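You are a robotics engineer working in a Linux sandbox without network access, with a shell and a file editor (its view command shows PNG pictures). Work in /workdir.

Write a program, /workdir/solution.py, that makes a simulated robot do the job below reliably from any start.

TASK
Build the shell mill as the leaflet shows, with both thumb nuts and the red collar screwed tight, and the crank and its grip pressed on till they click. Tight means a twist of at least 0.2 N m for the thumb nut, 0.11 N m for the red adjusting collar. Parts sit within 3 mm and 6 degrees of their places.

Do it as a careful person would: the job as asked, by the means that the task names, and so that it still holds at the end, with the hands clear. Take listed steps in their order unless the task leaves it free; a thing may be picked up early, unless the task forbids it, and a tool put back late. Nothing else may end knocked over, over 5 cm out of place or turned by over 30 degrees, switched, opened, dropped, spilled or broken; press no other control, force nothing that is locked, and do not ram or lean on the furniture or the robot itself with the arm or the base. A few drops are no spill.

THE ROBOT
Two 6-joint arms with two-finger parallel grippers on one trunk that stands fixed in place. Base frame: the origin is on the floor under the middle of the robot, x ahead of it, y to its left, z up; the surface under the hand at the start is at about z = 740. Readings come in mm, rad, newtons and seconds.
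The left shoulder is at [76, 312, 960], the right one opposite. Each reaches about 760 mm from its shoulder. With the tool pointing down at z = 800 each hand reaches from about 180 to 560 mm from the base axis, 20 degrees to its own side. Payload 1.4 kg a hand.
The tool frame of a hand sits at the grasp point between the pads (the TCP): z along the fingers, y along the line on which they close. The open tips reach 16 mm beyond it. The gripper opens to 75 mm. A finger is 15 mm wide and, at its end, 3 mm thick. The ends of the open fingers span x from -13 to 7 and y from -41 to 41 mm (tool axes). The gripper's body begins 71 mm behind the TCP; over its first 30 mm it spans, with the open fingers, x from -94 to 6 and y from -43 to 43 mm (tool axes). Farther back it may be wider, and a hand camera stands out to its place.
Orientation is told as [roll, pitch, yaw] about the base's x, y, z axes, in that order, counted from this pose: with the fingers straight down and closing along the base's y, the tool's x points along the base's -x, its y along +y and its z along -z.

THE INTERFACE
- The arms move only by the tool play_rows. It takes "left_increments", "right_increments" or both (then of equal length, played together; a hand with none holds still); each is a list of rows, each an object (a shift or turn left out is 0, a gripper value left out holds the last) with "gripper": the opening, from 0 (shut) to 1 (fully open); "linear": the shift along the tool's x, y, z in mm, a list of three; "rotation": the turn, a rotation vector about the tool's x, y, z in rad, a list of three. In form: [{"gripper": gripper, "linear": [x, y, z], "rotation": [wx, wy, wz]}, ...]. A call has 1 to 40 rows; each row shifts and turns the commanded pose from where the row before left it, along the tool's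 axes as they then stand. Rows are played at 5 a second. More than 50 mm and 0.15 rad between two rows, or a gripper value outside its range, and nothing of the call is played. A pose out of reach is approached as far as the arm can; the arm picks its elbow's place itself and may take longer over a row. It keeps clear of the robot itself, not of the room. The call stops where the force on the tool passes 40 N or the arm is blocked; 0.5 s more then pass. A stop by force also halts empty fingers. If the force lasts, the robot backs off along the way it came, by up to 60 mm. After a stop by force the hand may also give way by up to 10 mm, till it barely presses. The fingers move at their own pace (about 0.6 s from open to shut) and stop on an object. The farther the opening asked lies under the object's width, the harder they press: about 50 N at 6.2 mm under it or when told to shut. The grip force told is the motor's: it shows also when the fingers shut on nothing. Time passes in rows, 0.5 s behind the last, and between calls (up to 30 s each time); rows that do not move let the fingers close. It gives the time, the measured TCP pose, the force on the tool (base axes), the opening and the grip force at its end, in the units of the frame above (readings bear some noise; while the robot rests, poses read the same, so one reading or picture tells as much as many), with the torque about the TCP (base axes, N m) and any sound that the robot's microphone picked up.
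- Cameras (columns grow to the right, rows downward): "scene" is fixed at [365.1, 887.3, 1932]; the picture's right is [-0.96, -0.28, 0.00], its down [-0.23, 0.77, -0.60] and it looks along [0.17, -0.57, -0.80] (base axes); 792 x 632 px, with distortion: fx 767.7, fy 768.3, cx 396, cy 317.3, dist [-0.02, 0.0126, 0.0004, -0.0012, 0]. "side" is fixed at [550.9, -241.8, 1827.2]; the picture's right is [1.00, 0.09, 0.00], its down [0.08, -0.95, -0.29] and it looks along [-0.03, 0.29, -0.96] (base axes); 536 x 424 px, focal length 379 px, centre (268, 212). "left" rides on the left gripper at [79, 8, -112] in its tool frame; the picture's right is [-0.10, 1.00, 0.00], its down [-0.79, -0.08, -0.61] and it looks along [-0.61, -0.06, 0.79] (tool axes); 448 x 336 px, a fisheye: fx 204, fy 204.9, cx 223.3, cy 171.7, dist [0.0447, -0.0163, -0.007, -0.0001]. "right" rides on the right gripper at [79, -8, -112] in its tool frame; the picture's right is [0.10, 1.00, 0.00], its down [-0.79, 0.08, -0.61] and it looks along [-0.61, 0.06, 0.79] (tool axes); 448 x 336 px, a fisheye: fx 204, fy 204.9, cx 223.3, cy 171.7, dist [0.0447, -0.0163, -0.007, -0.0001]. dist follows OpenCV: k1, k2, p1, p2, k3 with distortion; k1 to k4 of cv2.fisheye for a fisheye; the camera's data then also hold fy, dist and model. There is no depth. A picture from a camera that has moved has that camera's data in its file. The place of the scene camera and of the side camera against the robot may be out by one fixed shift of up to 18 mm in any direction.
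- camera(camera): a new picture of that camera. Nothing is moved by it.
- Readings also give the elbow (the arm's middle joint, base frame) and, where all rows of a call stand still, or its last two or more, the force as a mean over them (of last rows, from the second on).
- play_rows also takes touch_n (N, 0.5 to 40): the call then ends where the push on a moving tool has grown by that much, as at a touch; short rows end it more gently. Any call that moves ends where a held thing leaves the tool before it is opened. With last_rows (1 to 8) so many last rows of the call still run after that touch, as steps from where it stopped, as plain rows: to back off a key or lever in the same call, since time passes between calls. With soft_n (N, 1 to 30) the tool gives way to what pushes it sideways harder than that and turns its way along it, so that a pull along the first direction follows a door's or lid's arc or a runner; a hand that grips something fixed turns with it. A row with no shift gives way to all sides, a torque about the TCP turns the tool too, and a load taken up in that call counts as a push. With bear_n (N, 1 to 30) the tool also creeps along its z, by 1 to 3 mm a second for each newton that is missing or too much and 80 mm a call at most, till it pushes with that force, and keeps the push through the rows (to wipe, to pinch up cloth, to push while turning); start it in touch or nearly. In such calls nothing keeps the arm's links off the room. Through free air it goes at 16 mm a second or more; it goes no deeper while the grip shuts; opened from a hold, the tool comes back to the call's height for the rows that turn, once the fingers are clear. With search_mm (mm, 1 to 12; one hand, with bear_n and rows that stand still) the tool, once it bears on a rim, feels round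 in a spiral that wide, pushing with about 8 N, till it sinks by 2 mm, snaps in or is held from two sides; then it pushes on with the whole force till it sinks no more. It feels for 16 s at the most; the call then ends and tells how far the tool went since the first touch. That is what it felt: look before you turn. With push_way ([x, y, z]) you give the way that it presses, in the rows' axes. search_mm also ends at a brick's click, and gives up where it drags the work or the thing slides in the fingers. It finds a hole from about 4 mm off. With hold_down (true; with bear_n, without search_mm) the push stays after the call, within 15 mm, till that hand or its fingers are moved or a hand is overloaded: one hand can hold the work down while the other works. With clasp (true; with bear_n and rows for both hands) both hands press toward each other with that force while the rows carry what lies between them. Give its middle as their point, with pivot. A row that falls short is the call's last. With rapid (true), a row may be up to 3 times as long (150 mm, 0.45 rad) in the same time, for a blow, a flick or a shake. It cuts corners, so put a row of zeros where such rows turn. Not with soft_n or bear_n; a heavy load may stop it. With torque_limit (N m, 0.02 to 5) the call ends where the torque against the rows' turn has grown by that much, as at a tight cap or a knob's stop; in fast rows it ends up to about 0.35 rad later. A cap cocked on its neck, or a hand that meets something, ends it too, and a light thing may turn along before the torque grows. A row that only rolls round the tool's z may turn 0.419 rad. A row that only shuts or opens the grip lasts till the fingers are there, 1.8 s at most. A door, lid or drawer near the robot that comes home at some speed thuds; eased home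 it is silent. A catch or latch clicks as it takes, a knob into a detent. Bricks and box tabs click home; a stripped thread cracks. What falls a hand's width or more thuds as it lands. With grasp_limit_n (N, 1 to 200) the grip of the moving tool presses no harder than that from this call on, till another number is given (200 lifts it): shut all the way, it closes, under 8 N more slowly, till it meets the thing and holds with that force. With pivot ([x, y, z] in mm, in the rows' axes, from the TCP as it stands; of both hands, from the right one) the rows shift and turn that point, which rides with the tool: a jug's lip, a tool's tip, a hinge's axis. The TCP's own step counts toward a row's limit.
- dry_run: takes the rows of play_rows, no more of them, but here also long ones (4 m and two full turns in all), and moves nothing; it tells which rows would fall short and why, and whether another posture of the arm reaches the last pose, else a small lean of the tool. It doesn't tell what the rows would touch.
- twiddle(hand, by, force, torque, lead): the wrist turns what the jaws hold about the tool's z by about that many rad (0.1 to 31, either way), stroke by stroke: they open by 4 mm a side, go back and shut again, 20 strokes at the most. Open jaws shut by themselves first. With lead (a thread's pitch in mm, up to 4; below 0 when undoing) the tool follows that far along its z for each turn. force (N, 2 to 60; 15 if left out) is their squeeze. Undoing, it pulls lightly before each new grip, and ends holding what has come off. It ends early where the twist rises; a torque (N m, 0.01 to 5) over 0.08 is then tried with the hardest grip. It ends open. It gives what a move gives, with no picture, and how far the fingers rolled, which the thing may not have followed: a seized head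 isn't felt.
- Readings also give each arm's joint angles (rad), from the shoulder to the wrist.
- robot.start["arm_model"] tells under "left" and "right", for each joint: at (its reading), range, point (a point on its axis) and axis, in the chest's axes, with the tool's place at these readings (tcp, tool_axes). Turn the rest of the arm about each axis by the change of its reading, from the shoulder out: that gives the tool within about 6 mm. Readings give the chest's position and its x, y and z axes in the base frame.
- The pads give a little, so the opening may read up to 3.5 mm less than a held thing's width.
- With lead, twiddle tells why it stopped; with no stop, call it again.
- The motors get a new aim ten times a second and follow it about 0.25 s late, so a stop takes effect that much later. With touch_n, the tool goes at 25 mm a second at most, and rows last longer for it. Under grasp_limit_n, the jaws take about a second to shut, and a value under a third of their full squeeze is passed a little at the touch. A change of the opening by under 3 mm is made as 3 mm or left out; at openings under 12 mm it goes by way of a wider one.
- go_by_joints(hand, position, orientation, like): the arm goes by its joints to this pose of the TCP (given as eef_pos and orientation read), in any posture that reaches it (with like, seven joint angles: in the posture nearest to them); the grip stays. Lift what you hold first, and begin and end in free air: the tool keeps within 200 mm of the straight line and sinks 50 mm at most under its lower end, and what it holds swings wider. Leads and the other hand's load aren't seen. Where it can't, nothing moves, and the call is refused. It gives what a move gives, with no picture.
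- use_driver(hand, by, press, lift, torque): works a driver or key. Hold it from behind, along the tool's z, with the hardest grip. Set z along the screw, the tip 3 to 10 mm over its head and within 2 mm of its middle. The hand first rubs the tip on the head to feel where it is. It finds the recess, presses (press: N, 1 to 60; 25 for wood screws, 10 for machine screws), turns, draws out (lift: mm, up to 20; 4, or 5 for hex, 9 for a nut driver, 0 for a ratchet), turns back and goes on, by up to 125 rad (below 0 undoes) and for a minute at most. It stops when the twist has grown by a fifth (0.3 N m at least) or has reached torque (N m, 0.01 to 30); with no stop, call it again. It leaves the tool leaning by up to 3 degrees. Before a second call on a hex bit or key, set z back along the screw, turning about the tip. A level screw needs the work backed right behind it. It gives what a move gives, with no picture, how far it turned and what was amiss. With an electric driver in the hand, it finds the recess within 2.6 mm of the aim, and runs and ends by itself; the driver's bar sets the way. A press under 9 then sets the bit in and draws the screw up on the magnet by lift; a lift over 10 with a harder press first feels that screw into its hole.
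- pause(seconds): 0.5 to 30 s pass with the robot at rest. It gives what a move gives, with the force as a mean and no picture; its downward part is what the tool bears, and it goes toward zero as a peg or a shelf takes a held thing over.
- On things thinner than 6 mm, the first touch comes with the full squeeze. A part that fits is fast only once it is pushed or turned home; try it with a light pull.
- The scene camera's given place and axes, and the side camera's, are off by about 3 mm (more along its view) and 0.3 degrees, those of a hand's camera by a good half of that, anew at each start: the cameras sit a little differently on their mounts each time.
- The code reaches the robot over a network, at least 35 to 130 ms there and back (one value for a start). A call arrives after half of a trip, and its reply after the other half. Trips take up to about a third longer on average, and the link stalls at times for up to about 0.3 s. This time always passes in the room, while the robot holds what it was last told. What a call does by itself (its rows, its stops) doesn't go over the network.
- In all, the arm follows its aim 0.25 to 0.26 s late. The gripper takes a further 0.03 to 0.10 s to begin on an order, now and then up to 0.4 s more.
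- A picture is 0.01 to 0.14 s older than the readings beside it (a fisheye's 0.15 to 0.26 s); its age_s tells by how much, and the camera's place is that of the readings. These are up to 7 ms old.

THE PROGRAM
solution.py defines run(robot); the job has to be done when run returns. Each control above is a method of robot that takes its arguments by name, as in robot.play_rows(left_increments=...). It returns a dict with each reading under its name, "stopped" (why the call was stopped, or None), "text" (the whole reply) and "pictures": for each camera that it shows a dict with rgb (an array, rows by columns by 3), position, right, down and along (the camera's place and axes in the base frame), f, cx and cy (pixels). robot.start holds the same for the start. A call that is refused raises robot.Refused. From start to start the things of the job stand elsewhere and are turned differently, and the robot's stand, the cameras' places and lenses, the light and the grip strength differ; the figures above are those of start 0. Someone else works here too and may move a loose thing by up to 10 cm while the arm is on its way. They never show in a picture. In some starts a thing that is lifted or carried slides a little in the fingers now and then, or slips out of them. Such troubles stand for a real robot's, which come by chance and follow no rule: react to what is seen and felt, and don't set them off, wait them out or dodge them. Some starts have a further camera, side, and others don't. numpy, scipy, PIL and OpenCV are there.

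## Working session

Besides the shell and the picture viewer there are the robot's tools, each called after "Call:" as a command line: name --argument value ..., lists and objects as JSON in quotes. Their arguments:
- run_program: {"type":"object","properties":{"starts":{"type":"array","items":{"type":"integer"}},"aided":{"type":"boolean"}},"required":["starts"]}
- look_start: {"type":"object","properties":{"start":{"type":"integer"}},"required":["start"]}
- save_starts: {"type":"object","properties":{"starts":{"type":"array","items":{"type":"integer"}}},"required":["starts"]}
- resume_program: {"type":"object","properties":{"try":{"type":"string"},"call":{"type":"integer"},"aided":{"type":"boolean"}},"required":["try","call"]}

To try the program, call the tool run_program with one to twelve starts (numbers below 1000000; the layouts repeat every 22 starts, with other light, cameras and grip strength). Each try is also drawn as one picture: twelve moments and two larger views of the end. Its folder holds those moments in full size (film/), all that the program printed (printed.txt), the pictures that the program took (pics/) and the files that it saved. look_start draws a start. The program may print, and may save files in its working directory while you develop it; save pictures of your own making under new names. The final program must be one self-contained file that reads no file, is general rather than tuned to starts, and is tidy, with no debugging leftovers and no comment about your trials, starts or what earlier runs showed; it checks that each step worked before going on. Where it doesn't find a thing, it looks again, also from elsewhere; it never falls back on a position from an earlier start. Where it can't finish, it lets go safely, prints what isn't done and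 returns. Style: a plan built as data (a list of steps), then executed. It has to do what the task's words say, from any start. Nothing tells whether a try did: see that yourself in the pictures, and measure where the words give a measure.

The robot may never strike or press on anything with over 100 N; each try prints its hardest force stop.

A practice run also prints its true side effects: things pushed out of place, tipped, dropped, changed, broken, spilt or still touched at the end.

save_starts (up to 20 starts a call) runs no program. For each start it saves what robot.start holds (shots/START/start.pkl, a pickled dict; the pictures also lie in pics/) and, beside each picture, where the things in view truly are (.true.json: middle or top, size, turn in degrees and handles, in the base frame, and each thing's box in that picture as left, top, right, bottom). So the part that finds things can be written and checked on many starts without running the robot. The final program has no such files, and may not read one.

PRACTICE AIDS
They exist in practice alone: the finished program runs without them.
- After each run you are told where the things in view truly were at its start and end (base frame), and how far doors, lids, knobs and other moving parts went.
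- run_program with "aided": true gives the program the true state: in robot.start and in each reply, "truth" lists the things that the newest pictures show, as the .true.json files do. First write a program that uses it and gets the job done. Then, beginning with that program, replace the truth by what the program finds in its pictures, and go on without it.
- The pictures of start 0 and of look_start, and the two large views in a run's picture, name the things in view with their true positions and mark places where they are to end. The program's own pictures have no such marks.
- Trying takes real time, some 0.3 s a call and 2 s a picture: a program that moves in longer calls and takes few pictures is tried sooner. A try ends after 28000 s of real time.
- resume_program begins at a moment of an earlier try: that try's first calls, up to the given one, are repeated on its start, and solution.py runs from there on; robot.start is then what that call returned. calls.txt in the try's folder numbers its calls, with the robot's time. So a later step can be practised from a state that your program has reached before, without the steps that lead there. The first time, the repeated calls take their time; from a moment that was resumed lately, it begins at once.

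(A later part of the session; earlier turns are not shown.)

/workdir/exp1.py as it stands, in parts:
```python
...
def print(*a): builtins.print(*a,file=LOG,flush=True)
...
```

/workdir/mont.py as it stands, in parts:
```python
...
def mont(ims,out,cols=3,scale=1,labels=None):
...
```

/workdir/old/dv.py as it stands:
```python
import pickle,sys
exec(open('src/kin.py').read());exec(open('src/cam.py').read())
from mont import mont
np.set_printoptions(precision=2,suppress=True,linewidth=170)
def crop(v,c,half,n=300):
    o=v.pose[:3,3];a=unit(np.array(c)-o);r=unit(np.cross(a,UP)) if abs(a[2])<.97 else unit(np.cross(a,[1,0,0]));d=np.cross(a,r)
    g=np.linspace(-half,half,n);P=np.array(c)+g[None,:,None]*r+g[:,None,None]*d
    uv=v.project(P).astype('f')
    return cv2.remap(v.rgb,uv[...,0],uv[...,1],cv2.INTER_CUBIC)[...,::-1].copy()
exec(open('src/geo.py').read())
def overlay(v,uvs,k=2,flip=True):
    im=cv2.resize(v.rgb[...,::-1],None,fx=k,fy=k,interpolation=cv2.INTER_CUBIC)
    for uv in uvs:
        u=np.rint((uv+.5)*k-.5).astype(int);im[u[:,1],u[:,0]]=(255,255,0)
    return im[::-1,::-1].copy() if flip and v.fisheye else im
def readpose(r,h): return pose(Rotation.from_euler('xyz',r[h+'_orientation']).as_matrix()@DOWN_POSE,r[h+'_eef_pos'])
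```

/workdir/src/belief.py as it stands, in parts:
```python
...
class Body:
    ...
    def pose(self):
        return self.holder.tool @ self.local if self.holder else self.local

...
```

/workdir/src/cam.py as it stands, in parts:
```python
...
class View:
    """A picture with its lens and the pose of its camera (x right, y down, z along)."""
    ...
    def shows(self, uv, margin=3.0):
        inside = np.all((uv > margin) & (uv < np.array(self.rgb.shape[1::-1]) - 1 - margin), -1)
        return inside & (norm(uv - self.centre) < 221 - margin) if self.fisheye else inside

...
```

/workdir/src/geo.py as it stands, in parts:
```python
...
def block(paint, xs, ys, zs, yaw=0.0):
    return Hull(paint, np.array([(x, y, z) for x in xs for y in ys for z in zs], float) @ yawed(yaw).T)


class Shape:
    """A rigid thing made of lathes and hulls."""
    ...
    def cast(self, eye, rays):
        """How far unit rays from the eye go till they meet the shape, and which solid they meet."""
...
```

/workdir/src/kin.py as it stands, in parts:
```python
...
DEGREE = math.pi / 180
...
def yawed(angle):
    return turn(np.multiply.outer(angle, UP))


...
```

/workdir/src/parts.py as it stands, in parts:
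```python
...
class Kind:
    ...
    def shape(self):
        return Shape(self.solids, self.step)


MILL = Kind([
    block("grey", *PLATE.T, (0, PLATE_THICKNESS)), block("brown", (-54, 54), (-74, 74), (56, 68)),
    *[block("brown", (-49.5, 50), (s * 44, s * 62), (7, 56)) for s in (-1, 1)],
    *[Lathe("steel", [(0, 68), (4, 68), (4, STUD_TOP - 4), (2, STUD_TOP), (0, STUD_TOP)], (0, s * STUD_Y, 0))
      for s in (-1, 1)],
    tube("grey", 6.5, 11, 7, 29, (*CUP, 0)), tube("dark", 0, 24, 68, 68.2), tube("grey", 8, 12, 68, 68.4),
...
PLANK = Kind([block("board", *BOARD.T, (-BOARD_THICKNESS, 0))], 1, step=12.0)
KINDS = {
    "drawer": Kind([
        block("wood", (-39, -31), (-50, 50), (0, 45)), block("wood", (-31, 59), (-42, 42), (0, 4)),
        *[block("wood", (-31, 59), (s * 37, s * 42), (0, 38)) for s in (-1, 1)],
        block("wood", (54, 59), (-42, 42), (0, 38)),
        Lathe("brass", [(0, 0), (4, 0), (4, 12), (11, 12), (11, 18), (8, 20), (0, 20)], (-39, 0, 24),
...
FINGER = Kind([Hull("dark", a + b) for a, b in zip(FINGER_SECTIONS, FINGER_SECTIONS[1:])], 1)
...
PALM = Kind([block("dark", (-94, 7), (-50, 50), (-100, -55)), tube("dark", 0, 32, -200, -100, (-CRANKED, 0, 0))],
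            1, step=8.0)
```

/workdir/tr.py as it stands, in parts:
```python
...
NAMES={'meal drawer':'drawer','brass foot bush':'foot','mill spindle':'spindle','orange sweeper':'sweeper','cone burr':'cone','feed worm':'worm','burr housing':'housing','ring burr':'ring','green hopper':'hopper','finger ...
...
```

```bash
cd /workdir && cat src/sight.py src/plan.py
```

```text
# ---------------------------------------------------------------- matching shapes to pictures

class Sight:
    """The edges of a placed shape that a view shows."""

    def __init__(self, view, shape, place, blockers=(), spacing=2.5):
        self.view, self.middle, eye = view, apply(place, shape.middle), view.pose[:3, 3]
        self.range = norm(self.middle - eye)
        self.scale = self.range / view.focal[0]
        points, ways = shape.edges(apply(inverse(place), eye), spacing * self.scale)
        points, ways = apply(place, points), ways @ place[:3, :3].T
        uv, slopes = view.slopes(points)
        keep = np.flatnonzero(view.shows(uv))
        keep = keep[unhidden(eye, points[keep], blockers)]
        self.share = len(keep) / max(len(points), 1)
        self.points, self.uv, self.slopes = points[keep], uv[keep], slopes[keep]
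        self.normals = unit(np.einsum("nij,nj->ni", self.slopes, ways[keep])[:, ::-1] * [1, -1])

    @cached_property
    def flow(self):
        """How each pixel moves with a turn and a shift of the shape (n x 2 x 6)."""
        return np.concatenate([np.cross((self.points - self.middle)[:, None], self.slopes), self.slopes], 2)

    @cached_property
    def floor(self):
        """The covariance of what no number of edge points can settle: errors of shape, light and lens."""
        size = max(norm(self.uv.std(0)), 1.0)
        ray = unit(self.middle - self.view.pose[:3, 3])
        return block_diag(np.eye(3) * (0.25 / size) ** 2,
                          np.eye(3) * (0.08 + 0.15 * self.scale) ** 2 + np.outer(ray, ray) * (0.3 * self.range / size) ** 2)

    def gather(self, move, reach):
        """Finds the picture's edges near where the shape's lie after a move."""
        self.rows = np.einsum("ni,nij->nj", self.normals, self.flow)
        offsets, self.strengths = self.view.edge_marks(self.uv + self.flow @ move, self.normals, reach)
        self.offsets = offsets + (self.rows @ move)[:, None]

    def weigh(self, move, blur):
        """What the edges near a move tell about the move, in information form."""
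        odds = self.strengths * np.exp(-0.5 * ((self.offsets - (self.rows @ move)[:, None]) / blur) ** 2)
        total = odds.sum(1)
        self.support = np.minimum(total, 1).mean()
        weighted = self.rows.T * total / (total + 0.3) / (0.3 + blur) ** 2
        weight, pull = weighted @ self.rows, weighted @ (dot(odds, self.offsets) / (total + 1e-9))
        damping = np.linalg.inv(np.eye(6) + weight @ self.floor)
        return damping @ weight, damping @ pull


def unhidden(eye, points, blockers):
    """Which points the eye sees past the blockers, given as (shape, pose)."""
    seen, reach, rays = np.ones(len(points), bool), norm(points - eye), unit(points - eye)
    if len(points) and len(blockers):
        middles = np.array([place[:3, :3] @ shape.middle + place[:3, 3] for shape, place in blockers]) - eye
        radii = np.array([shape.radius for shape, _ in blockers])
        along = rays @ middles.T
        nearest = np.clip(along, 0, reach[:, None])
        near = dot(middles, middles) - nearest * (2 * along - nearest) < radii ** 2
        for index in np.flatnonzero(near.any(0)):
            (shape, place), tested = blockers[index], np.flatnonzero(near[:, index] & seen)
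            depth = shape.cast((eye - place[:3, 3]) @ place[:3, :3], rays[tested] @ place[:3, :3])[0]
            seen[tested] = depth > reach[tested] - 1.5
    return seen


def root_of(cov):
    values, vectors = np.linalg.eigh(cov)
    return vectors * np.sqrt(np.maximum(values, 0))


def anneal(score, sway, blurs, random, crowd=500):
    """The best standard-normal numbers by a score; one unit of each moves the pixels by its sway."""
    draws = random.normal(size=(crowd * (6 if sway.max() > 8 else 2), len(sway))) * 1.3
    draws[0] = 0
    for blur in blurs:
        best = draws[np.argsort(0.003 * dot(draws, draws) - score(draws.astype(np.float32), blur))[:30]]
        steps = random.normal(size=(crowd, len(sway))) / np.sqrt(4 + 2 * (sway / blur) ** 2)
        draws = np.vstack([best, best[(random.random(crowd) ** 2 * 30).astype(int)] + steps])
    return best[0]


class FixedCamera(Body):
    """A camera in the room; like an arm, it tells its pose and how that follows from the errors."""

    def __init__(self, belief, name, picture):
        super().__init__(belief, name, None, View(name, picture).told)
        self.doubt(tilt=0.5, yaw=0.5, level=12.0, height=12.0)

    @property
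    def camera(self):
        return self.pose

    def motion(self, point, lens=True):
        return super().motion(point)


class World:
    """The arms, the cameras and the things on the bench, kept up to date from pictures."""

    def __init__(self, robot, names):
        self.robot, self.belief, self.random = robot, Belief(), np.random.default_rng(0)
        self.arms = {hand: Arm(robot, self.belief, hand) for hand in SIDE}
        self.cameras = {name: self.arms.get(name) or FixedCamera(self.belief, name, picture)
                        for name, picture in robot.start["pictures"].items()}
        self.mill, self.plank = Body(self.belief, "base", MILL), Body(self.belief, "board", PLANK)
        self.parts = {name: Body(self.belief, name, KINDS[name.split()[-1]]) for name in names}

    @property
    def things(self):
        return [body for body in (self.mill, *self.parts.values()) if body.known]

    def other(self, arm):
        return next(each for each in self.arms.values() if each is not arm)

    def floor(self, points):
        """The height of the table, the board or the mill's foot plate under points."""
        flat = apply(inverse(self.mill.pose), points)[..., :2]
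        on_board, on_plate = (np.all((flat > low) & (flat < high), -1) for low, high in (BOARD, PLATE))
        return self.mill.pose[2, 3] + BOARD_THICKNESS * (on_board - 1.0) + PLATE_THICKNESS * on_plate

    def hands(self):
        return [(body.shape, body.pose) for arm in self.arms.values() for body in arm.fingers] + [
            (PALM.shape, arm.tool) for arm in self.arms.values()]

    def sight(self, view, body):
        view.pose = self.cameras[view.name].camera
        others = [(thing.shape, thing.pose) for thing in self.things if thing is not body]
        return Sight(view, body.shape, body.pose, others + self.hands())

    def snap(self, name):
        time.sleep(0.3)
        view = View(name, self.robot.camera(camera=name)["pictures"][name])
        if name in self.arms:
            self.arms[name].moved([self.arms[name].motors_at(view.told @ inverse(self.arms[name].mount))])
        view.pose = self.cameras[name].camera
        return view

    def lock(self, view, bodies, least=0.25):
        """Fits bodies and the camera to a view together; gives the sights, each with its support by the picture."""
        belief, camera, change = self.belief, self.cameras[view.name], np.zeros(len(self.belief.cov))
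        for breadth in (1.0, 0.35, 0.12, 0.0):
            sights = {body: sight for body in bodies if len((sight := self.sight(view, body)).uv) > 7}
            if not sights:
                belief.nudge(-change)
                return {}
            link = np.vstack([body.motion(s.middle) - camera.motion(s.middle, lens=True) for body, s in sights.items()])
            cov = link @ belief.cov @ link.T
            move, travel = self.rough_move(view, list(sights.values()), root_of(cov) * breadth)
            if travel < 3.0:
                break
            step = belief.cov @ link.T @ np.linalg.solve(cov + 1e-9 * np.diag(np.diag(cov) + 1e-6), move)
            belief.nudge(step)
            change += step
        belief.nudge(-change)
        made = link @ change
        for sight, own in zip(sights.values(), move.reshape(-1, 6)):
            sight.gather(own, 4.0)
        for blur in (1.5, 1.1, 0.8, 0.6, 0.6):
            weights, pulls = zip(*(sight.weigh(own, blur) for sight, own in zip(sights.values(), move.reshape(-1, 6))))
            trusted = np.repeat([sight.support > least for sight in sights.values()], 6)
            weight = block_diag(*weights) * trusted
            pull = np.concatenate(pulls) * trusted + weight @ made
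            move = cov @ np.linalg.solve(np.eye(len(cov)) + weight @ cov, pull) - made
        belief.fuse(link, weight, pull)
        view.pose = camera.camera
        return sights

    def rough_move(self, view, sights, root):
        """Searches the moves that the doubts allow; gives the best one and how many pixels it spans."""
        flow = np.concatenate([sight.flow @ own for sight, own in zip(sights, np.split(root, len(sights)))])
        pick = self.random.permutation(len(flow))[:250]
        uv, normals = (np.vstack(c)[pick].astype(np.float32) for c in zip(*((s.uv, s.normals) for s in sights)))
        across = np.einsum("ni,nij->nj", normals, flow[pick])
        _, sway, ways = np.linalg.svd(across / math.sqrt(len(pick)), full_matrices=False)
        if sway[0] < 0.8:
            return np.zeros(len(root)), 0.0
        sway, ways = sway[sway > 0.3][:7], ways[sway > 0.3][:7]
        flow = (flow[pick] @ ways.T).reshape(-1, len(sway)).T.astype(np.float32)

        def score(draws, blur):
            return view.edge_score(uv + (draws @ flow).reshape(len(draws), -1, 2), normals, blur).mean(1)

        best = anneal(score, sway, [b for b in np.repeat(BLURS, 2) if b < 1.6 * sway[0]], self.random)
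        return root @ (best @ ways), norm(best * sway)

    def in_view(self, view, body):
        middle = apply(inverse(view.pose), body.middle)
        size = body.shape.radius / norm(middle) * view.focal[0]
        return size > 8 and view.shows(view.pixels(middle), -size / 2)

    def look(self, name, skip=()):
        """Takes a picture and places the camera by the things that are known to stand still."""
        view = self.snap(name)
        marks = [body for body in self.things if not body.holder and body not in skip and self.in_view(view, body)]
        view.sights = self.lock(view, [self.plank] + marks)
        return view

    def find_mill(self, view):
        """Searches a view for the mill's base on its board; gives how well it fits and its pose."""
        best = pose(position=[520.0, 0.0, 749.0])
        for span, step, yaws, blur in ((220, 5.0, range(-12, 13, 6), 5.0), (25, 2.0, range(-4, 5), 2.5),
                                       (5, 0.5, np.arange(-1, 1.1, 0.25), 2.5)):
            line = np.arange(-span, span + 0.1, step)
            shifts, found = np.array(list(itertools.product(line, line, [0.0]))), []
            for yaw in yaws:
                place = best @ pose(yawed(yaw * DEGREE))
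                scores = 0.0
                for kind, worth in ((MILL, 1.0), (PLANK, 0.3)):
                    sight = Sight(view, kind.shape, place, spacing=10.0)
                    if len(sight.uv):
                        uv = view.project(sight.points + shifts[:, None])
                        scores = scores + worth * (view.edge_score(uv, sight.normals, blur) * view.shows(uv)).mean(1)
                found.append((np.max(scores), shifted(place, shifts[np.argmax(scores)])))
            fit, best = max(found, key=lambda each: each[0])
        return fit, best


# ---------------------------------------------------------------- keeping clear, paths and viewpoints

LEAFLET_X = 180.0
PLATFORM = np.array([160.0, 435.0, 840.0])
AMPLE = 25.0
LINK_RADII = np.array([12, 12, 12, 17, 36, 42, 42, 45, 36, 36, 36, 45], float)
HAND_RADII = np.array([14, 25, 36, 40] * 2, float)


def link_balls(hand, points, axes, tool):
    """Centres of the balls that cover the camera on its bar, the wrist and the forearm."""
    y = 8.0 * SIDE[hand]
    near = apply(tool, [(10, y / 2, -120), (35, y, -120), (60, y, -120), (84, y, -118), (-44, 0, -120), (-44, 0, -165)])
    elbow, wrist = points[..., 2:3, :], points[..., 3:4, :]
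    motor = points[..., 4:5, :] + 50 * SIDE[hand] * axes[..., 4:5, :]
    return np.concatenate([near, motor, wrist + (elbow - wrist) * np.linspace(0, 1, 5)[:, None]], -2)


def hand_distance(points, gap):
    """How far points in the tool's frame lie from the fingers and the palm."""
    beside = np.column_stack([points[:, 0], abs(points[:, 1]) - gap / 2, points[:, 2]])
    return np.minimum(FINGER.shape.distance(beside), PALM.solids[0].distance(points) - 3)


def strain(arm, joints):
    """A cost that grows as joints near their ends or the arm nears its full length."""
    motors = joints - arm.error["offset"]
    spare = np.minimum(np.minimum(motors - JOINT_LOW, JOINT_HIGH - motors).min(-1), 1.35 - abs(motors[..., 4] - 1.57))
    spare = np.minimum(spare - 0.07, motors[..., 2] - FORE_ANGLE - 0.3)
    return np.where(spare > 0, 2 * np.clip(1 - spare / 0.35, 0, 1) ** 2, np.inf)


class Space:
    """What one arm has to keep clear of, as things stand now."""

    def __init__(self, world, arm, skip=(), alone=False):
        self.world, self.arm, other = world, arm, world.other(arm)
        self.held = arm.held if arm.held not in skip else None
        points = np.vstack([apply(body.pose, body.shape.skin) for body in world.things
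                            if body not in skip and body is not arm.held])
        cells = (points // 14) @ [1.0, 1e3, 1e6]
        self.points = points[np.argsort(cells)]
        _, self.firsts, self.counts = np.unique(np.sort(cells), return_index=True, return_counts=True)
        self.centres = (self.points[self.firsts] // 14 + 0.5) * 14
        self.tree = KDTree(points)
        hand = [(x, s * (other.gap / 2 + y), z) for s in (-1, 1)
                for x, y, z in ((0, 0, 5), (-12, 3, -18), (-25, 12, -55), (-65, 12, -72))]
        self.other = None if alone else np.vstack([link_balls(other.name, other.points, other.axes, other.tool),
                                                   apply(other.tool, hand)])

    def open_air(self, points):
        """How far points lie over the bench and short of the leaflet."""
        return np.minimum(points[..., 2] - self.world.floor(points), self.world.mill.pose[0, 3] + LEAFLET_X - points[..., 0])

    def link_room(self, joints):
        """The room round the camera and the arm's links, less the margin that they need."""
        arm = self.arm
        balls = link_balls(arm.name, *arm.frames(joints))
        room = (np.minimum(self.tree.query(balls, distance_upper_bound=80)[0], self.open_air(balls) + 3) - LINK_RADII - 5).min(1)
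        points, axes, tool = frames_for(arm.name, joints - arm.error["offset"])
        ends = np.concatenate([link_balls(arm.name, points, axes, tool)[:, 3:8], tool[:, None, :3, 3]], 1)
        sizes = np.append(LINK_RADII[3:8], 30.0)
        platform = norm(np.maximum(np.where([False, True, False], abs(ends), ends) - PLATFORM, 0)) - sizes - 12
        upper = points[:, 1:2] + (points[:, 2:3] - points[:, 1:2]) * np.linspace(-0.25, 1, 6)[:, None]
        own = norm(ends[:, :, None] - upper[:, None]).min(2) - sizes - 55
        room = np.minimum(room, np.minimum(platform, own).min(1))
        if self.other is not None:
            apart = norm(balls[:, :, None] - self.other) - LINK_RADII[:, None] - np.append(LINK_RADII, HAND_RADII)
            room = np.minimum(room, apart.min((1, 2)) - 10)
        return room

    def floor_room(self, tools, gaps):
        """The room under the fingers."""
        skin = apply(tools, FINGER_RIM)
        spread = (tools[:, :3, 1] * np.reshape(gaps, (-1, 1)) / 2)[:, None] + tools[:, None, :3, 1] * FINGER_RIM[:, 1:2]
        middle = skin - tools[:, None, :3, 1] * FINGER_RIM[:, 1:2]
        return np.minimum(self.open_air(middle + spread), self.open_air(middle - spread)).min(1)

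    def nearest(self, frames, middle, radius, distance, enough):
        """For each frame, the least distance(points in the frame, its index) of any obstacle point."""
        back, room = inverse(frames), np.full(len(frames), enough)
        index, cell = np.nonzero(cdist(apply(frames, [middle])[:, 0], self.centres) < radius + enough + 12)

        def measure(points):
            return distance(np.einsum("nij,nj->ni", back[index, :3, :3], points) + back[index, :3, 3], index)

        close = measure(self.centres[cell]) < enough + 12
        counts = self.counts[cell[close]]
        index = np.repeat(index[close], counts)
        members = np.repeat(self.firsts[cell[close]] - np.cumsum(counts) + counts, counts) + np.arange(counts.sum())
        np.minimum.at(room, index, measure(self.points[members]))
        return room

    def room(self, joints, gaps, enough=AMPLE):
        """The least room round the arm, the hand and what it holds, at each set of joint angles."""
        tools, gaps = self.arm.frames(joints)[2], np.broadcast_to(gaps, len(joints))
        rooms = [self.link_room(joints), self.floor_room(tools, gaps),
                 self.nearest(tools, (-40, 0, -55), 100, lambda points, index: hand_distance(points, gaps[index]), enough)]
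        if self.other is not None:
            local = apply(inverse(tools), self.other).reshape(-1, 3)
            apart = hand_distance(local, np.repeat(gaps, len(self.other))).reshape(len(tools), -1)
            rooms.append((apart - np.append(LINK_RADII, HAND_RADII)).min(1) - 5)
        if self.held:
            shape, places = self.held.shape, tools @ self.held.local
            rooms += [self.open_air(apply(places, shape.skin[::3])).min(1),
                      self.nearest(places, shape.middle, shape.radius, lambda points, _: shape.distance(points), enough)]
        return np.min(rooms, 0)

    def line(self, start, end, pace):
        """Joint angles from start to end that move the hand about pace millimetres each."""
        probes = apply(self.arm.frames(np.linspace(start, end, 5))[2], [(0, 0, 10), (80, 0, -115), (-44, 0, -170)])
        length = max(norm(np.diff(probes, axis=0)).sum(0).max(), 250 * abs(end - start).max())
        return np.linspace(start, end, 2 + int(length / pace))[1:]

    def detours(self, joints):
        """Poses higher up and nearer the shoulder than this one, as joint angles, the nearest first."""
        tool = self.arm.frames(joints)[2]
        inward = unit((SHOULDER[self.arm.name] - tool[:3, 3]) * [1, 1, 0])
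        shifts = [UP * up + inward * back for up, back in ((40, 0), (0, 60), (90, 0), (50, 70), (150, 20), (110, 90), (40, 140),
                                                           (215, 30), (190, 110), (250, 90), (130, 190), (250, 190))]
        options = self.arm.joints_at(shifted(tool, np.array(shifts)))
        return [joints, *options[strain(self.arm, options) < np.inf]]

    def path(self, goal, pace):
        """Joint angles for each row of a clear way to the goal's joint angles, or None."""
        start, gap = self.arm.joints, self.arm.gap
        ends = self.room(np.array([start, goal]), gap)
        tips = self.arm.frames(np.array([start, goal]))[2][:, :3, 3]
        verdicts = {}

        def clear(a, b):
            key = a.tobytes() + b.tobytes()
            if key not in verdicts:
                joints = self.line(a, b, 14.0)
                needed = np.minimum((ends - 2 + 0.1 * cdist(self.arm.frames(joints)[2][:, :3, 3], tips)).min(1), 18)
                verdicts[key] = np.all(self.room(joints, gap, 19.0) > needed)
            return verdicts[key]

        middles = [[]] + [[joints_for(self.arm.name, pose(attitude(0.0, 0.6), (x, y * SIDE[self.arm.name], 1030)))]
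                          for x, y in ((380, 300), (400, 150))]
        routes = [[start, a, *middle, b, goal] for a in self.detours(start) for b in self.detours(goal) for middle in middles]
        for route in sorted(routes, key=lambda route: norm(np.diff(route, axis=0)).sum()):
            legs = [(a, b) for a, b in zip(route, route[1:]) if a is not b]
            if all(clear(a, b) for a, b in legs[:1] + legs[:0:-1]):
                return np.vstack([self.line(a, b, pace) for a, b in legs])
        return None

    def viewpoints(self, point, cost):
        """Clear joint angles from which the camera has the point in free view, the best by cost(eye - point) first."""
        arm, away = self.arm, point - SHOULDER[self.arm.name]
        bearing, rise, distance, aside, dip = (grid.ravel() for grid in np.meshgrid(
            math.atan2(away[1], away[0]) + np.arange(-75, 76, 15) * DEGREE, np.arange(5, 80, 12) * DEGREE,
            [150.0, 185.0, 225.0, 280.0, 340.0], [-0.55, 0.0, 0.55], [0.27, 0.48]))
        offsets = distance[:, None] * swung(-swung(*np.eye(3)[:2], bearing)[0], UP, rise)[0]
        rotations = attitude(bearing + aside + 0.1 * SIDE[arm.name], 0.913 - rise + dip)
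        joints = arm.joints_at(pose(rotations, point + offsets - rotations @ arm.mount[:3, 3]))
        costs = cost(offsets) + 0.3 * strain(arm, joints) + 0.3 * abs(aside) + 0.1 * abs(joints[:, 5])
        order = np.argsort(costs)[:np.isfinite(costs).sum()]
        for first in range(0, len(order), 30):
            batch = joints[order[first:first + 30]]
            yield from batch[self.room(batch, arm.gap) > 20]
```

```bash
cd /workdir && cat exp1.py dv.py mont.py tr.py; ls runs runs/013_start1; ls old
```

```text
import pickle
np.set_printoptions(precision=2,suppress=True,linewidth=200)
LOG=open('log.txt','w')
import builtins
def print(*a): builtins.print(*a,file=LOG,flush=True)
def travel(w,arm,goal):
    p=Space(w,arm).path(goal,40.)
    if p is None: print('no path');return False
    if not arm.follow(p): print(arm.reply['stopped'])
def park(arm): return joints_for(arm.name,pose(attitude(0.25*SIDE[arm.name],0.35),(330,400*SIDE[arm.name],1000)))
def run(robot):
    t0=time.time();w=World(robot,['spindle','brush']);V=[];TR=[]
    def look(name,tag):
        arm=w.cameras[name];before=arm.camera.copy();v=w.look(name);f={}
        if name in SIDE and arm.gap>20: f=w.lock(v,arm.fingers)
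        D=inverse(before)@arm.camera
        print(name[0],tag,{b.name:round(float(s.support),2) for b,s in {**v.sights,**f}.items()},D[:3,3].round(1),(turn_vector(D)*1000).round())
        V.append(dict(name=name,tag=tag,pic=LAST[0],pose=arm.camera.copy(),arms={h:(a.motors,a.slack,a.gap,a.tool) for h,a in w.arms.items()}))
    LAST=[0];cam=robot.camera
    class Rb:
        start=robot.start
        def camera(s,camera): r=cam(camera=camera);LAST[0]=dict(r['pictures'][camera]);return r
    w.robot=Rb()
    fit,place=w.find_mill(View('scene',robot.start['pictures']['scene']))
    w.mill.put(place);w.plank.put(place)
    for n in HOLDERS: w.parts[n].put(place@pose(position=HOLDERS[n]),tilt=1,level=.5,height=.1)
    for h,arm in w.arms.items():
        arm.follow(Space(w,arm).line(arm.joints,park(arm),40))
    look('scene','scene')
    for h,arm in w.arms.items():
        s=SIDE[h];m=place[:3,3];az=math.atan2(*(m-SHOULDER[h])[1::-1])
        for hd,p,back,z in((az,25,130,270),(az-s*.4,45,40,255),(az+s*.3,50,90,200)):
            travel(w,arm,arm.joints_at(pose(attitude(hd,p*DEGREE),m+[-back*math.cos(hd),-back*math.sin(hd),z])));look(h,'mill')
        arm.set_gap(0)
        for x,y in((-165,75),(-165,230),(-165,385),(20,385),(20,230),(105,20)):
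            pt=apply(place,[x,s*y,0]);want=unit((SHOULDER[h]-pt)*[1,1,0])*110+[0,0,250] if x<100 else np.array([-30,s*200,230])
            q=next(Space(w,arm).viewpoints(pt,lambda o:norm(o-want)/100+10*(o[:,2]<205)),None)
            if q is None: print('no view',x,y);continue
            travel(w,arm,q);look(h,f'{x},{s*y:.0f} {(arm.camera[:3,3]-pt).round()}')
        travel(w,arm,park(arm))
    pickle.dump(dict(V=V,TR=TR,mill=place,truth=robot.start['truth'],err={h:a.values for h,a in w.arms.items()},cov=w.belief.cov),open('sv.pkl','wb'))
    print('real',time.time()-t0,'cpu',time.process_time())
import pickle,sys,os,glob
for _m in 'head kin geo parts cam belief arm sight find plan job'.split():
    if os.path.exists(f'src/{_m}.py'): exec(compile(open(f'src/{_m}.py').read(),f'src/{_m}.py','exec'))
from mont import mont
np.set_printoptions(precision=2,suppress=True,linewidth=170)
def crop(v,c,half,n=300,pts=()):
    c=np.array(c);o=v.pose[:3,3];a=unit(c-o);r=unit(np.cross(a,UP)) if abs(a[2])<.97 else unit(np.cross(a,[1,0,0]));d=np.cross(a,r)
    g=np.linspace(-half,half,n);P=c+g[None,:,None]*r+g[:,None,None]*d
    uv=v.project(P).astype('f');im=cv2.remap(v.rgb,uv[...,0],uv[...,1],cv2.INTER_CUBIC)[...,::-1].copy()
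    for P in pts:
        Q=(P-o)/((P-o)@a)[:,None]*np.linalg.norm(c-o)
        for u in (np.c_[Q@r,Q@d]/half+1)/2*(n-1):
            if abs(u).max()<5000: cv2.circle(im,tuple(int(x*8) for x in u),6,(255,255,0),-1,cv2.LINE_AA,3)
    return im
def overlay(v,uvs,k=2,flip=True):
    im=cv2.resize(v.rgb[...,::-1],None,fx=k,fy=k,interpolation=cv2.INTER_CUBIC)
    for uv in uvs:
        u=np.rint((uv+.5)*k-.5).astype(int);im[u[:,1],u[:,0]]=(255,255,0)
    return im[::-1,::-1].copy() if flip and v.fisheye else im
import cv2,sys,numpy as np,glob
def mont(ims,out,cols=3,scale=1,labels=None):
    ims=[cv2.imread(i) if isinstance(i,str) else i for i in ims]
    ims=[cv2.resize(i,None,fx=scale,fy=scale,interpolation=cv2.INTER_CUBIC if scale>1 else cv2.INTER_AREA) for i in ims]
    h=max(i.shape[0] for i in ims);w=max(i.shape[1] for i in ims)
    cols=min(cols,len(ims))
    M=np.zeros((h*((len(ims)+cols-1)//cols),w*cols,3),np.uint8)
    for k,i in enumerate(ims):
        M[k//cols*h:k//cols*h+i.shape[0],k%cols*w:k%cols*w+i.shape[1]]=i
        if labels: cv2.putText(M,str(labels[k]),(k%cols*w+3,k//cols*h+14),0,.5,(0,255,255),1,cv2.LINE_AA)
    cv2.imwrite(out,M)
if __name__=='__main__':
    f=sys.argv[3:]
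    mont(f,'v/a.jpg',int(sys.argv[1]),float(sys.argv[2]),[x.split('/')[-1][:-4] for x in f])
import json,numpy as np
NAMES={'meal drawer':'drawer','brass foot bush':'foot','mill spindle':'spindle','orange sweeper':'sweeper','cone burr':'cone','feed worm':'worm','burr housing':'housing','ring burr':'ring','green hopper':'hopper','finger guard':'guard','mill bridge':'bridge','white top bush':'top','burr brush':'brush','thumb nut':'nut','red adjusting collar':'collar'}
def truth(s):
    T=[]
    for c in('scene','side','left','right'):
        try: J=json.load(open(f'shots/{s}/pics/000_{c}.true.json'))['things']
        except FileNotFoundError: continue
        T+=[t for t in J if not any(t['centre']==u['centre'] for u in T)]
    return T
if __name__=='__main__':
  P=[]
  for s in range(40):
    T=truth(s);sp=[t for t in T if t['name']=='mill spindle']
    if not sp: print(s,'?');continue
    m=np.array(sp[0]['centre'])-[25,145,73];P+=[np.array(t['centre'])-m for t in T]
    if s<24: print(s,m[:2].astype(int),len(T),' '.join(f"{NAMES[t['name']]}({t['centre'][0]-m[0]:.0f},{t['centre'][1]-m[1]:.0f})t{t['tilt']}" for t in T if t['tilt']>3 or (abs(t['centre'][1]-m[1])<75 and t['centre'][0]-m[0]>-185)),'dy',[t['yaw']+90 for t in T if 'drawer' in t['name']])
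  print(np.min(P,0),np.max(P,0))
runs:
003_start4
004_start0
005_start0
006_start13
006_start5
006_start8
007_start0
008_start0
009_start0
010_start0
011_start0
012_start0
013_start1
013_start10
013_start11
013_start12
013_start16
013_start18
013_start2
013_start21
013_start3
013_start4
013_start7
013_start8

runs/013_start1:
calls.txt
film
film.png
log.txt
pics
printed.txt
solution.py
sv.pkl
ba0.py
ba1.pkl
ba1.py
cal.py
cal2.py
cal3.py
d1.py
d2.py
d3.py
d4.py
d5.py
d6.py
dv.py
fr.py
fr2.py
k0.py
k1.py
leaf.py
mont.py
shp.py
src
stats_.py
```

View /workdir/v/leaf.png

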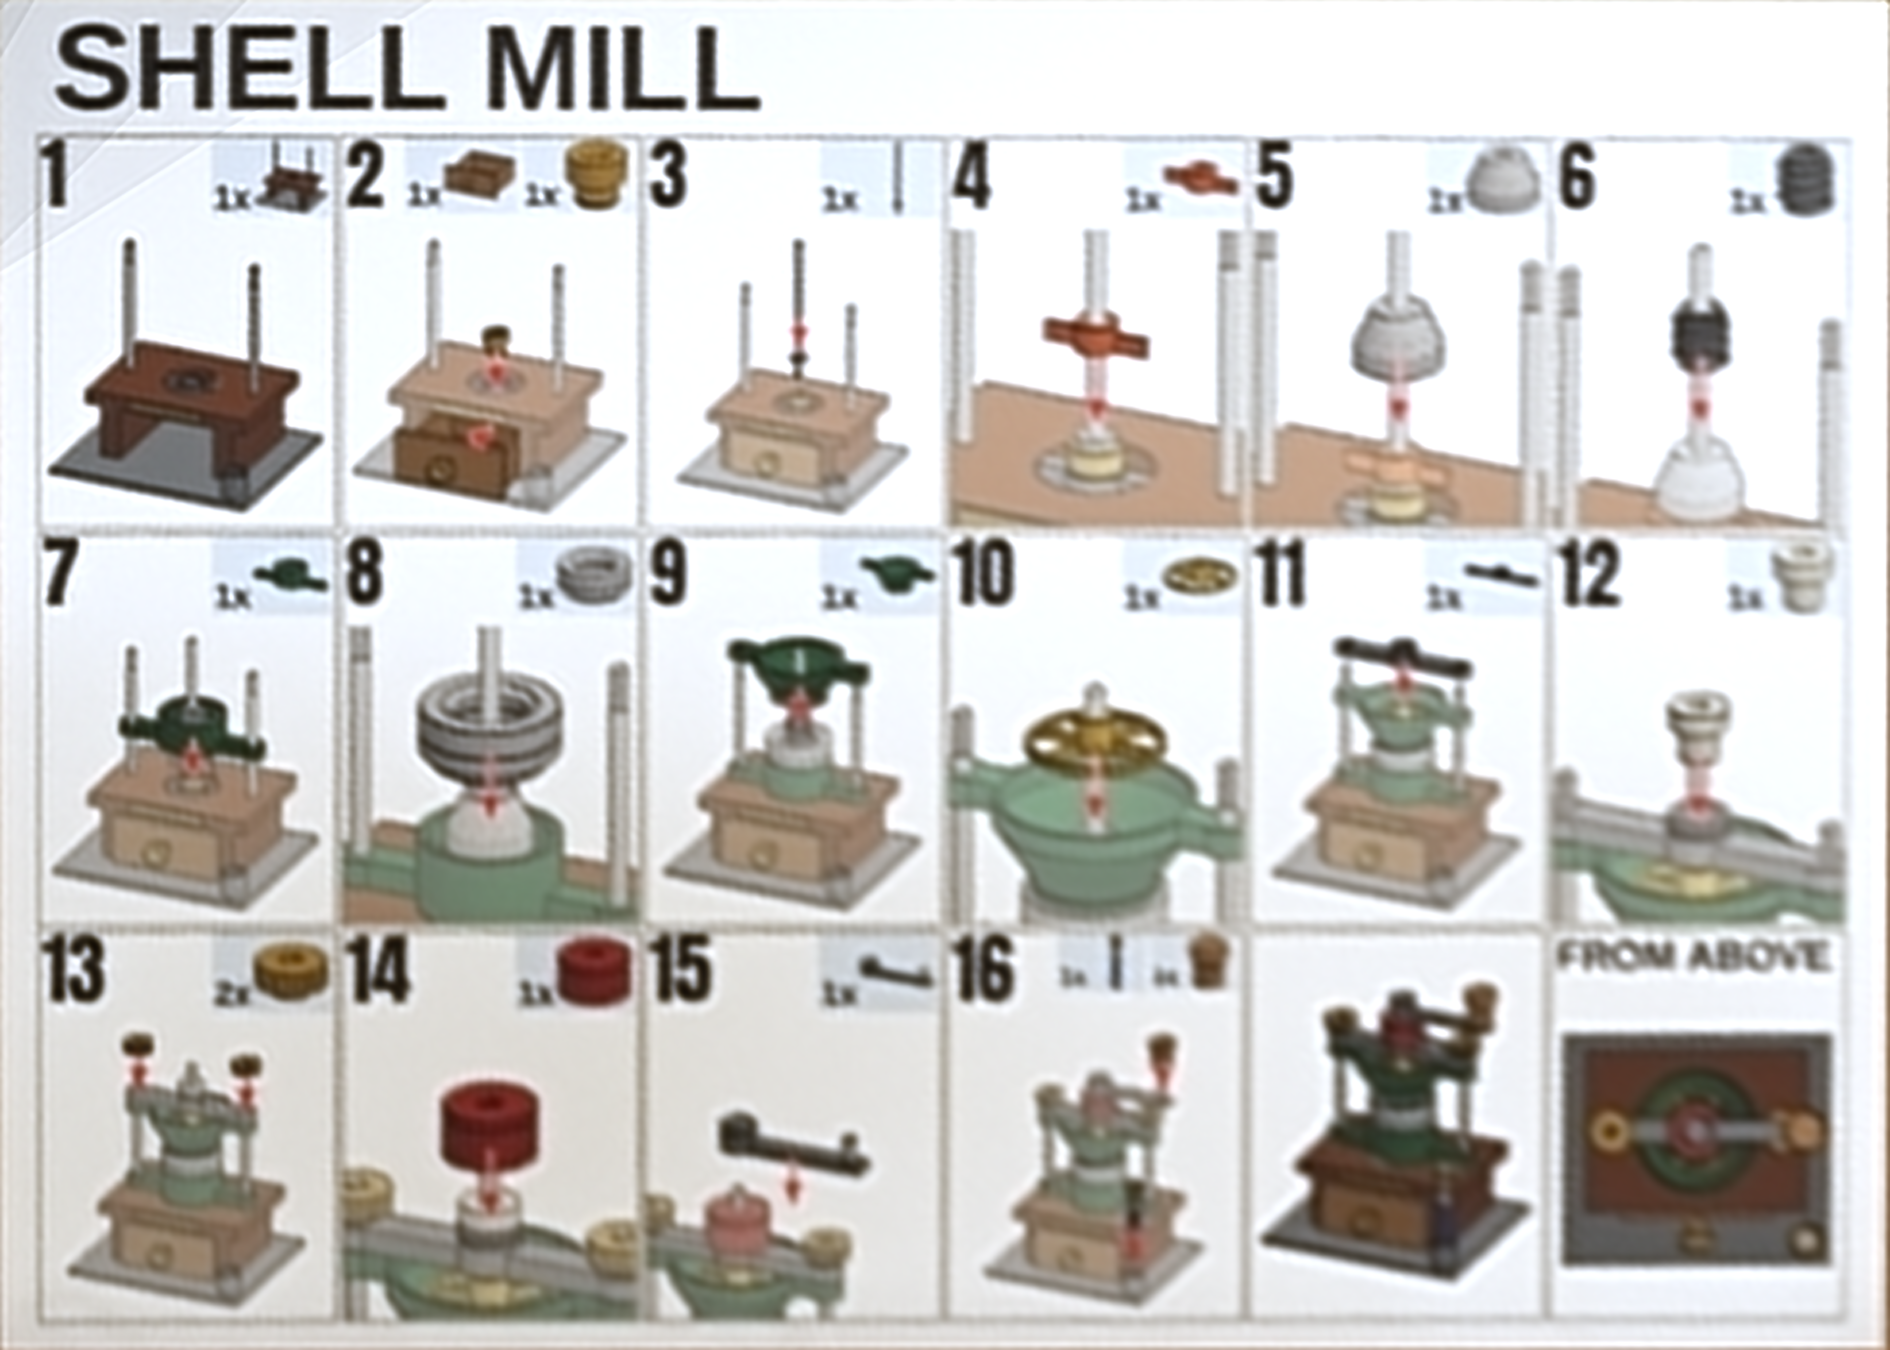

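View /workdir/start0/pics/000_scene.png

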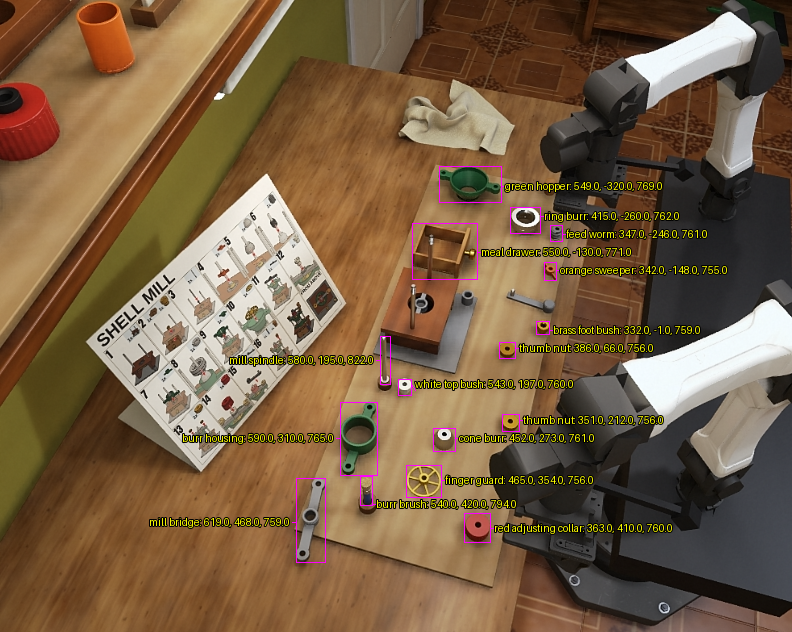

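```bash
cd /workdir && cat > f0.py <<'E'
from dv import *
def load(s):
    f=glob.glob(f'runs/01[23]_start{s}/sv.pkl')[0];D=pickle.load(open(f,'rb'));V=[]
    for d in D['V']:
        v=View(d['name'],d['pic']);v.pose=d['pose'];v.tag=d['tag'];v.arms=d['arms'];V.append(v)
    return D,V
if __name__=='__main__':
    D,V=load(int(sys.argv[1]))
    mont([v.rgb[::-1,::-1,::-1].copy() for v in V if v.tag not in('mill','scene')],'v/a.jpg',4,1)
    print(D['truth'][0])
E
rm -f v/a.jpg; python3 f0.py 1
```

```text
{'name': 'meal drawer', 'centre': [500.0, -80.0, 771.0], 'size': [100.0, 118.0, 45.0], 'yaw': -90.0, 'tilt': 0, 'foot_top_z': [749.0, 794.0]}
```

View /workdir/v/a.jpg

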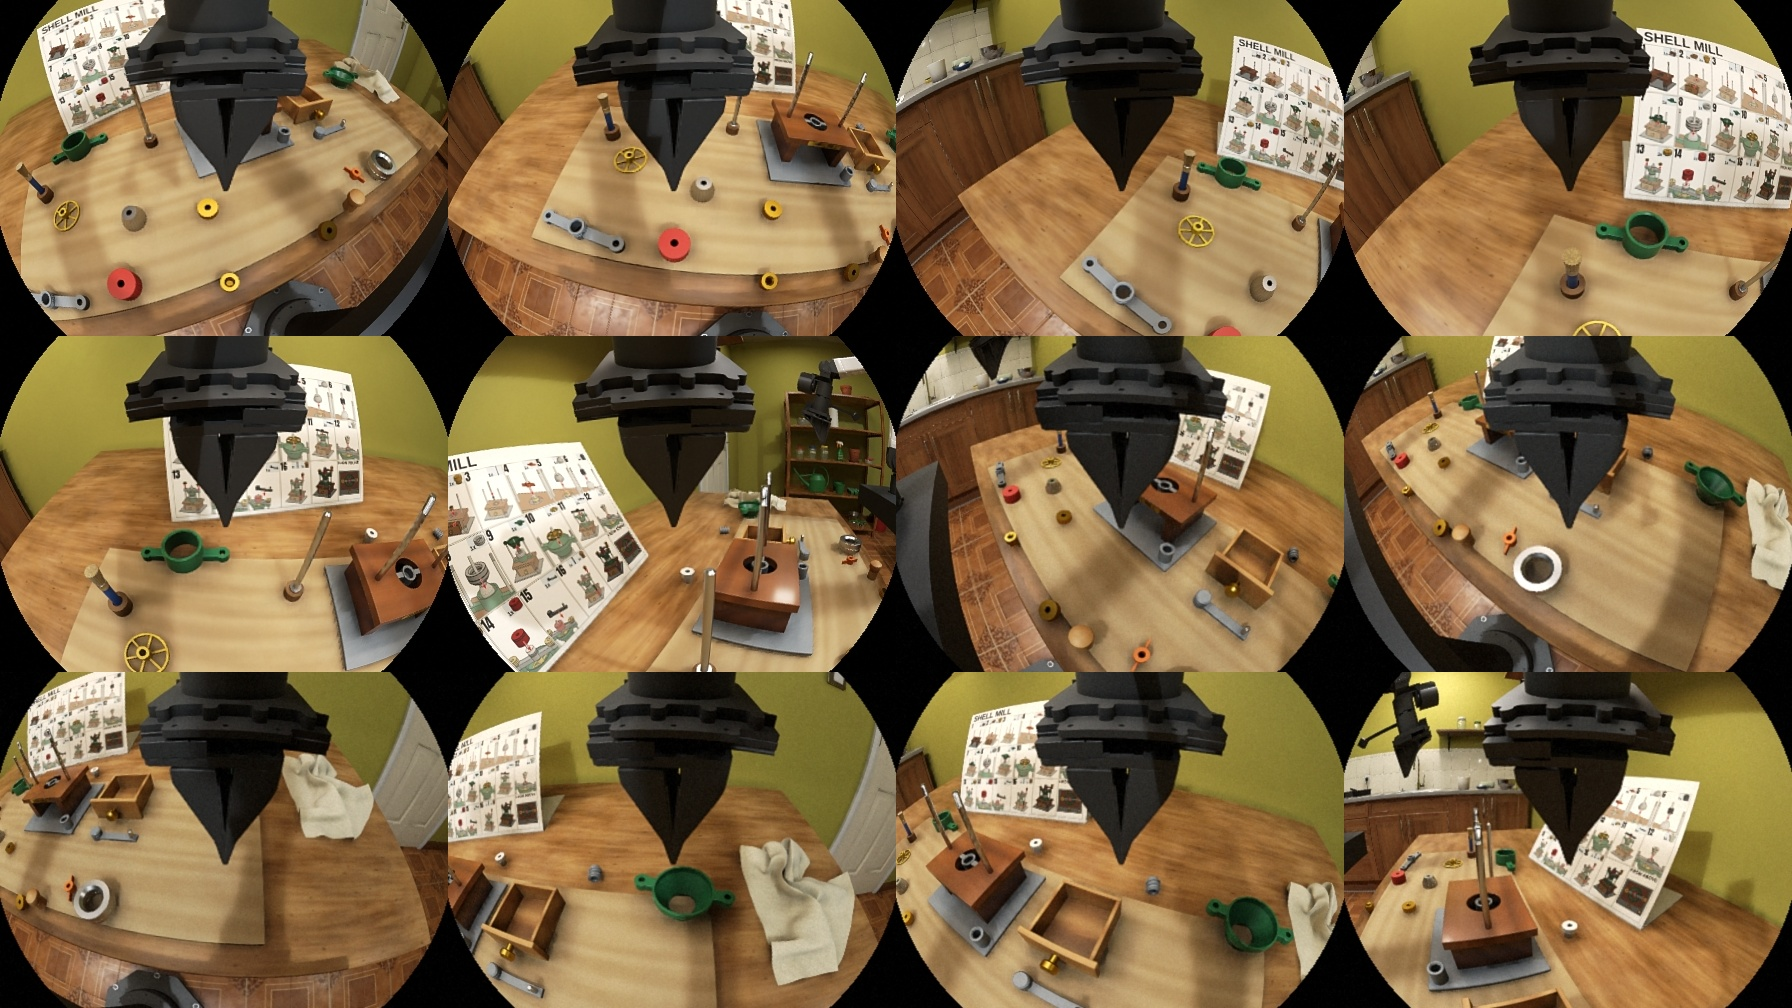

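```bash
cd /workdir && cat > f1.py <<'E'
from f0 import *
from tr import NAMES
def true_poses(D):
    T=D['truth'];m=np.array([t for t in T if t['name']=='mill spindle'][0]['centre'])-[25,145,73];out=[]
    for t in T:
        n=NAMES[t['name']];k=KINDS[n];R=yawed((t['yaw']+90)*DEGREE)
        out.append((n,D['mill']@pose(R,np.array(t['centre'])-m-R@k.shape.middle),t['tilt']))
    return out
def hands_of(v):
    o=[]
    for h,(mo,sl,gap,tool) in v.arms.items():
        o+=[(PALM.shape,tool)]+[(FINGER.shape,tool@pose(np.diag([1,s,1]),[0,s*gap/2,0])) for s in(-1,1)]
    return o
SS=[0,1,2,3,4,8,10,11,12,16,18,21]
if __name__=='__main__':
  S={}
  for s in SS:
    D,V=load(s);P=true_poses(D)
    for v in V:
        if v.tag in('mill','scene'): continue
        g=np.stack(np.meshgrid(np.arange(448),np.arange(336)),-1).reshape(-1,2);g=g[v.shows(g)]
        rays=v.rays(g)@v.pose[:3,:3].T;eye=v.pose[:3,3]
        B=[('hand',a,b) for a,b in hands_of(v)]+[('mill',MILL.shape,D['mill']),('board',PLANK.shape,D['mill']),('table',Shape([block('',(-260,150),(-470,520),(-30,-9))],30),D['mill'])]+[(n if t<3 else 'x',KINDS[n].shape,p) for n,p,t in P]
        dep=np.array([sh.cast((eye-p[:3,3])@p[:3,:3],rays@p[:3,:3])[0] for n,sh,p in B]);lab=np.where(dep.min(0)<450,dep.argmin(0),-1)
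        L=np.log(cv2.GaussianBlur(v.rgb.astype('f'),(0,0),.7)[g[:,1],g[:,0]]+12)
        b=np.median(L[lab==7],0);L=L-b
        F=np.c_[L[:,0]-L[:,1],L[:,2]-L[:,1],L[:,1]]
        if v is V[4] or v is V[13]: print(s,v.name,np.exp(b)-12)
        for i,(n,_,_) in enumerate(B): S.setdefault(n,[]).append(F[lab==i][::20 if n in('board','table','hand') else 1])
  ims=[];lb=[]
  for n,f in S.items():
    f=np.vstack(f);print(n,len(f),np.median(f,0),(np.percentile(f,84,0)-np.percentile(f,16,0))/2)
    H=np.histogram2d(f[:,1],f[:,0],[100,100],[[-1.5,1],[-1.2,1.3]])[0];H=(H/H.max())**.4*255
    im=cv2.cvtColor(cv2.resize(H.astype('u1'),(200,200)),cv2.COLOR_GRAY2BGR);im[120,:,2]=200;im[:,96,2]=200;ims.append(im);lb.append(n)
  mont(ims,'v/a.jpg',7,1,lb)
E
rm -f v/a.jpg; time python3 f1.py
```

```text
0 left [220.78 183.41 126.22]
0 right [199.46 156.59 106.18]
1 left [191.65 160.1  110.16]
1 right [177.03 144.5   98.95]
2 left [184.68 143.98  96.5 ]
2 right [167.58 125.74  80.25]
3 left [193.6  161.52 109.08]
3 right [194.73 150.79  98.58]
4 left [168.09 135.33  86.9 ]
4 right [170.46 128.51  79.16]
8 left [179.7  143.71  92.62]
8 right [166.31 127.    82.71]
10 left [176.86 141.11  94.  ]
10 right [179.4  137.96  88.32]
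11 left [159.82 126.7   85.3 ]
11 right [164.3  131.26  88.42]
12 left [164.23 126.06  83.75]
12 right [179.07 145.86 103.3 ]
16 left [211.24 172.68 119.64]
16 right [217.2  189.53 139.91]
18 left [184.57 159.99 105.51]
18 right [192.99 151.34  96.49]
21 left [187.45 150.71 101.76]
21 right [184.22 133.19  84.07]
hand 221308 [-0.11  0.2  -1.13] [0.07 0.34 0.78]
mill 759444 [ 0.1   0.08 -0.46] [0.24 0.24 0.49]
board 174688 [-0.  0. -0.] [0.03 0.03 0.15]
table 48931 [ 0.13 -0.13 -0.28] [0.05 0.08 0.17]
drawer 199210 [ 0.19 -0.21 -0.62] [0.09 0.11 0.49]
foot 10110 [ 0.15 -0.59 -0.51] [0.13 0.28 0.41]
spindle 33850 [ 0.02 -0.01 -0.41] [0.06 0.1  0.14]
sweeper 7563 [ 0.32 -0.24 -0.34] [0.13 0.14 0.35]
cone 16722 [ 0.01 -0.   -0.4 ] [0.1  0.17 0.35]
worm 10218 [-0.15  0.28 -0.41] [0.06 0.09 0.36]
housing 81230 [-0.57 -0.09 -0.69] [0.22 0.06 0.42]
ring 41291 [-0.1   0.21 -0.4 ] [0.09 0.14 0.51]
hopper 89086 [-0.77 -0.12 -0.7 ] [0.26 0.06 0.33]
guard 20775 [-0.02 -0.39  0.03] [0.05 0.14 0.24]
bridge 51335 [-0.16  0.32 -0.12] [0.06 0.06 0.36]
top 13522 [-0.16  0.27  0.24] [0.08 0.1  0.41]
brush 19192 [-0.04  0.04 -0.44] [0.14 0.38 0.5 ]
nut 22075 [ 0.13 -0.67 -0.44] [0.12 0.24 0.47]
collar 19511 [ 0.79  0.12 -0.82] [0.19 0.1  0.34]
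x 29742 [-0.05 -0.09 -0.62] [0.4  0.39 0.41]
real	0m32.505s
user	0m55.190s
sys	0m4.445s
```

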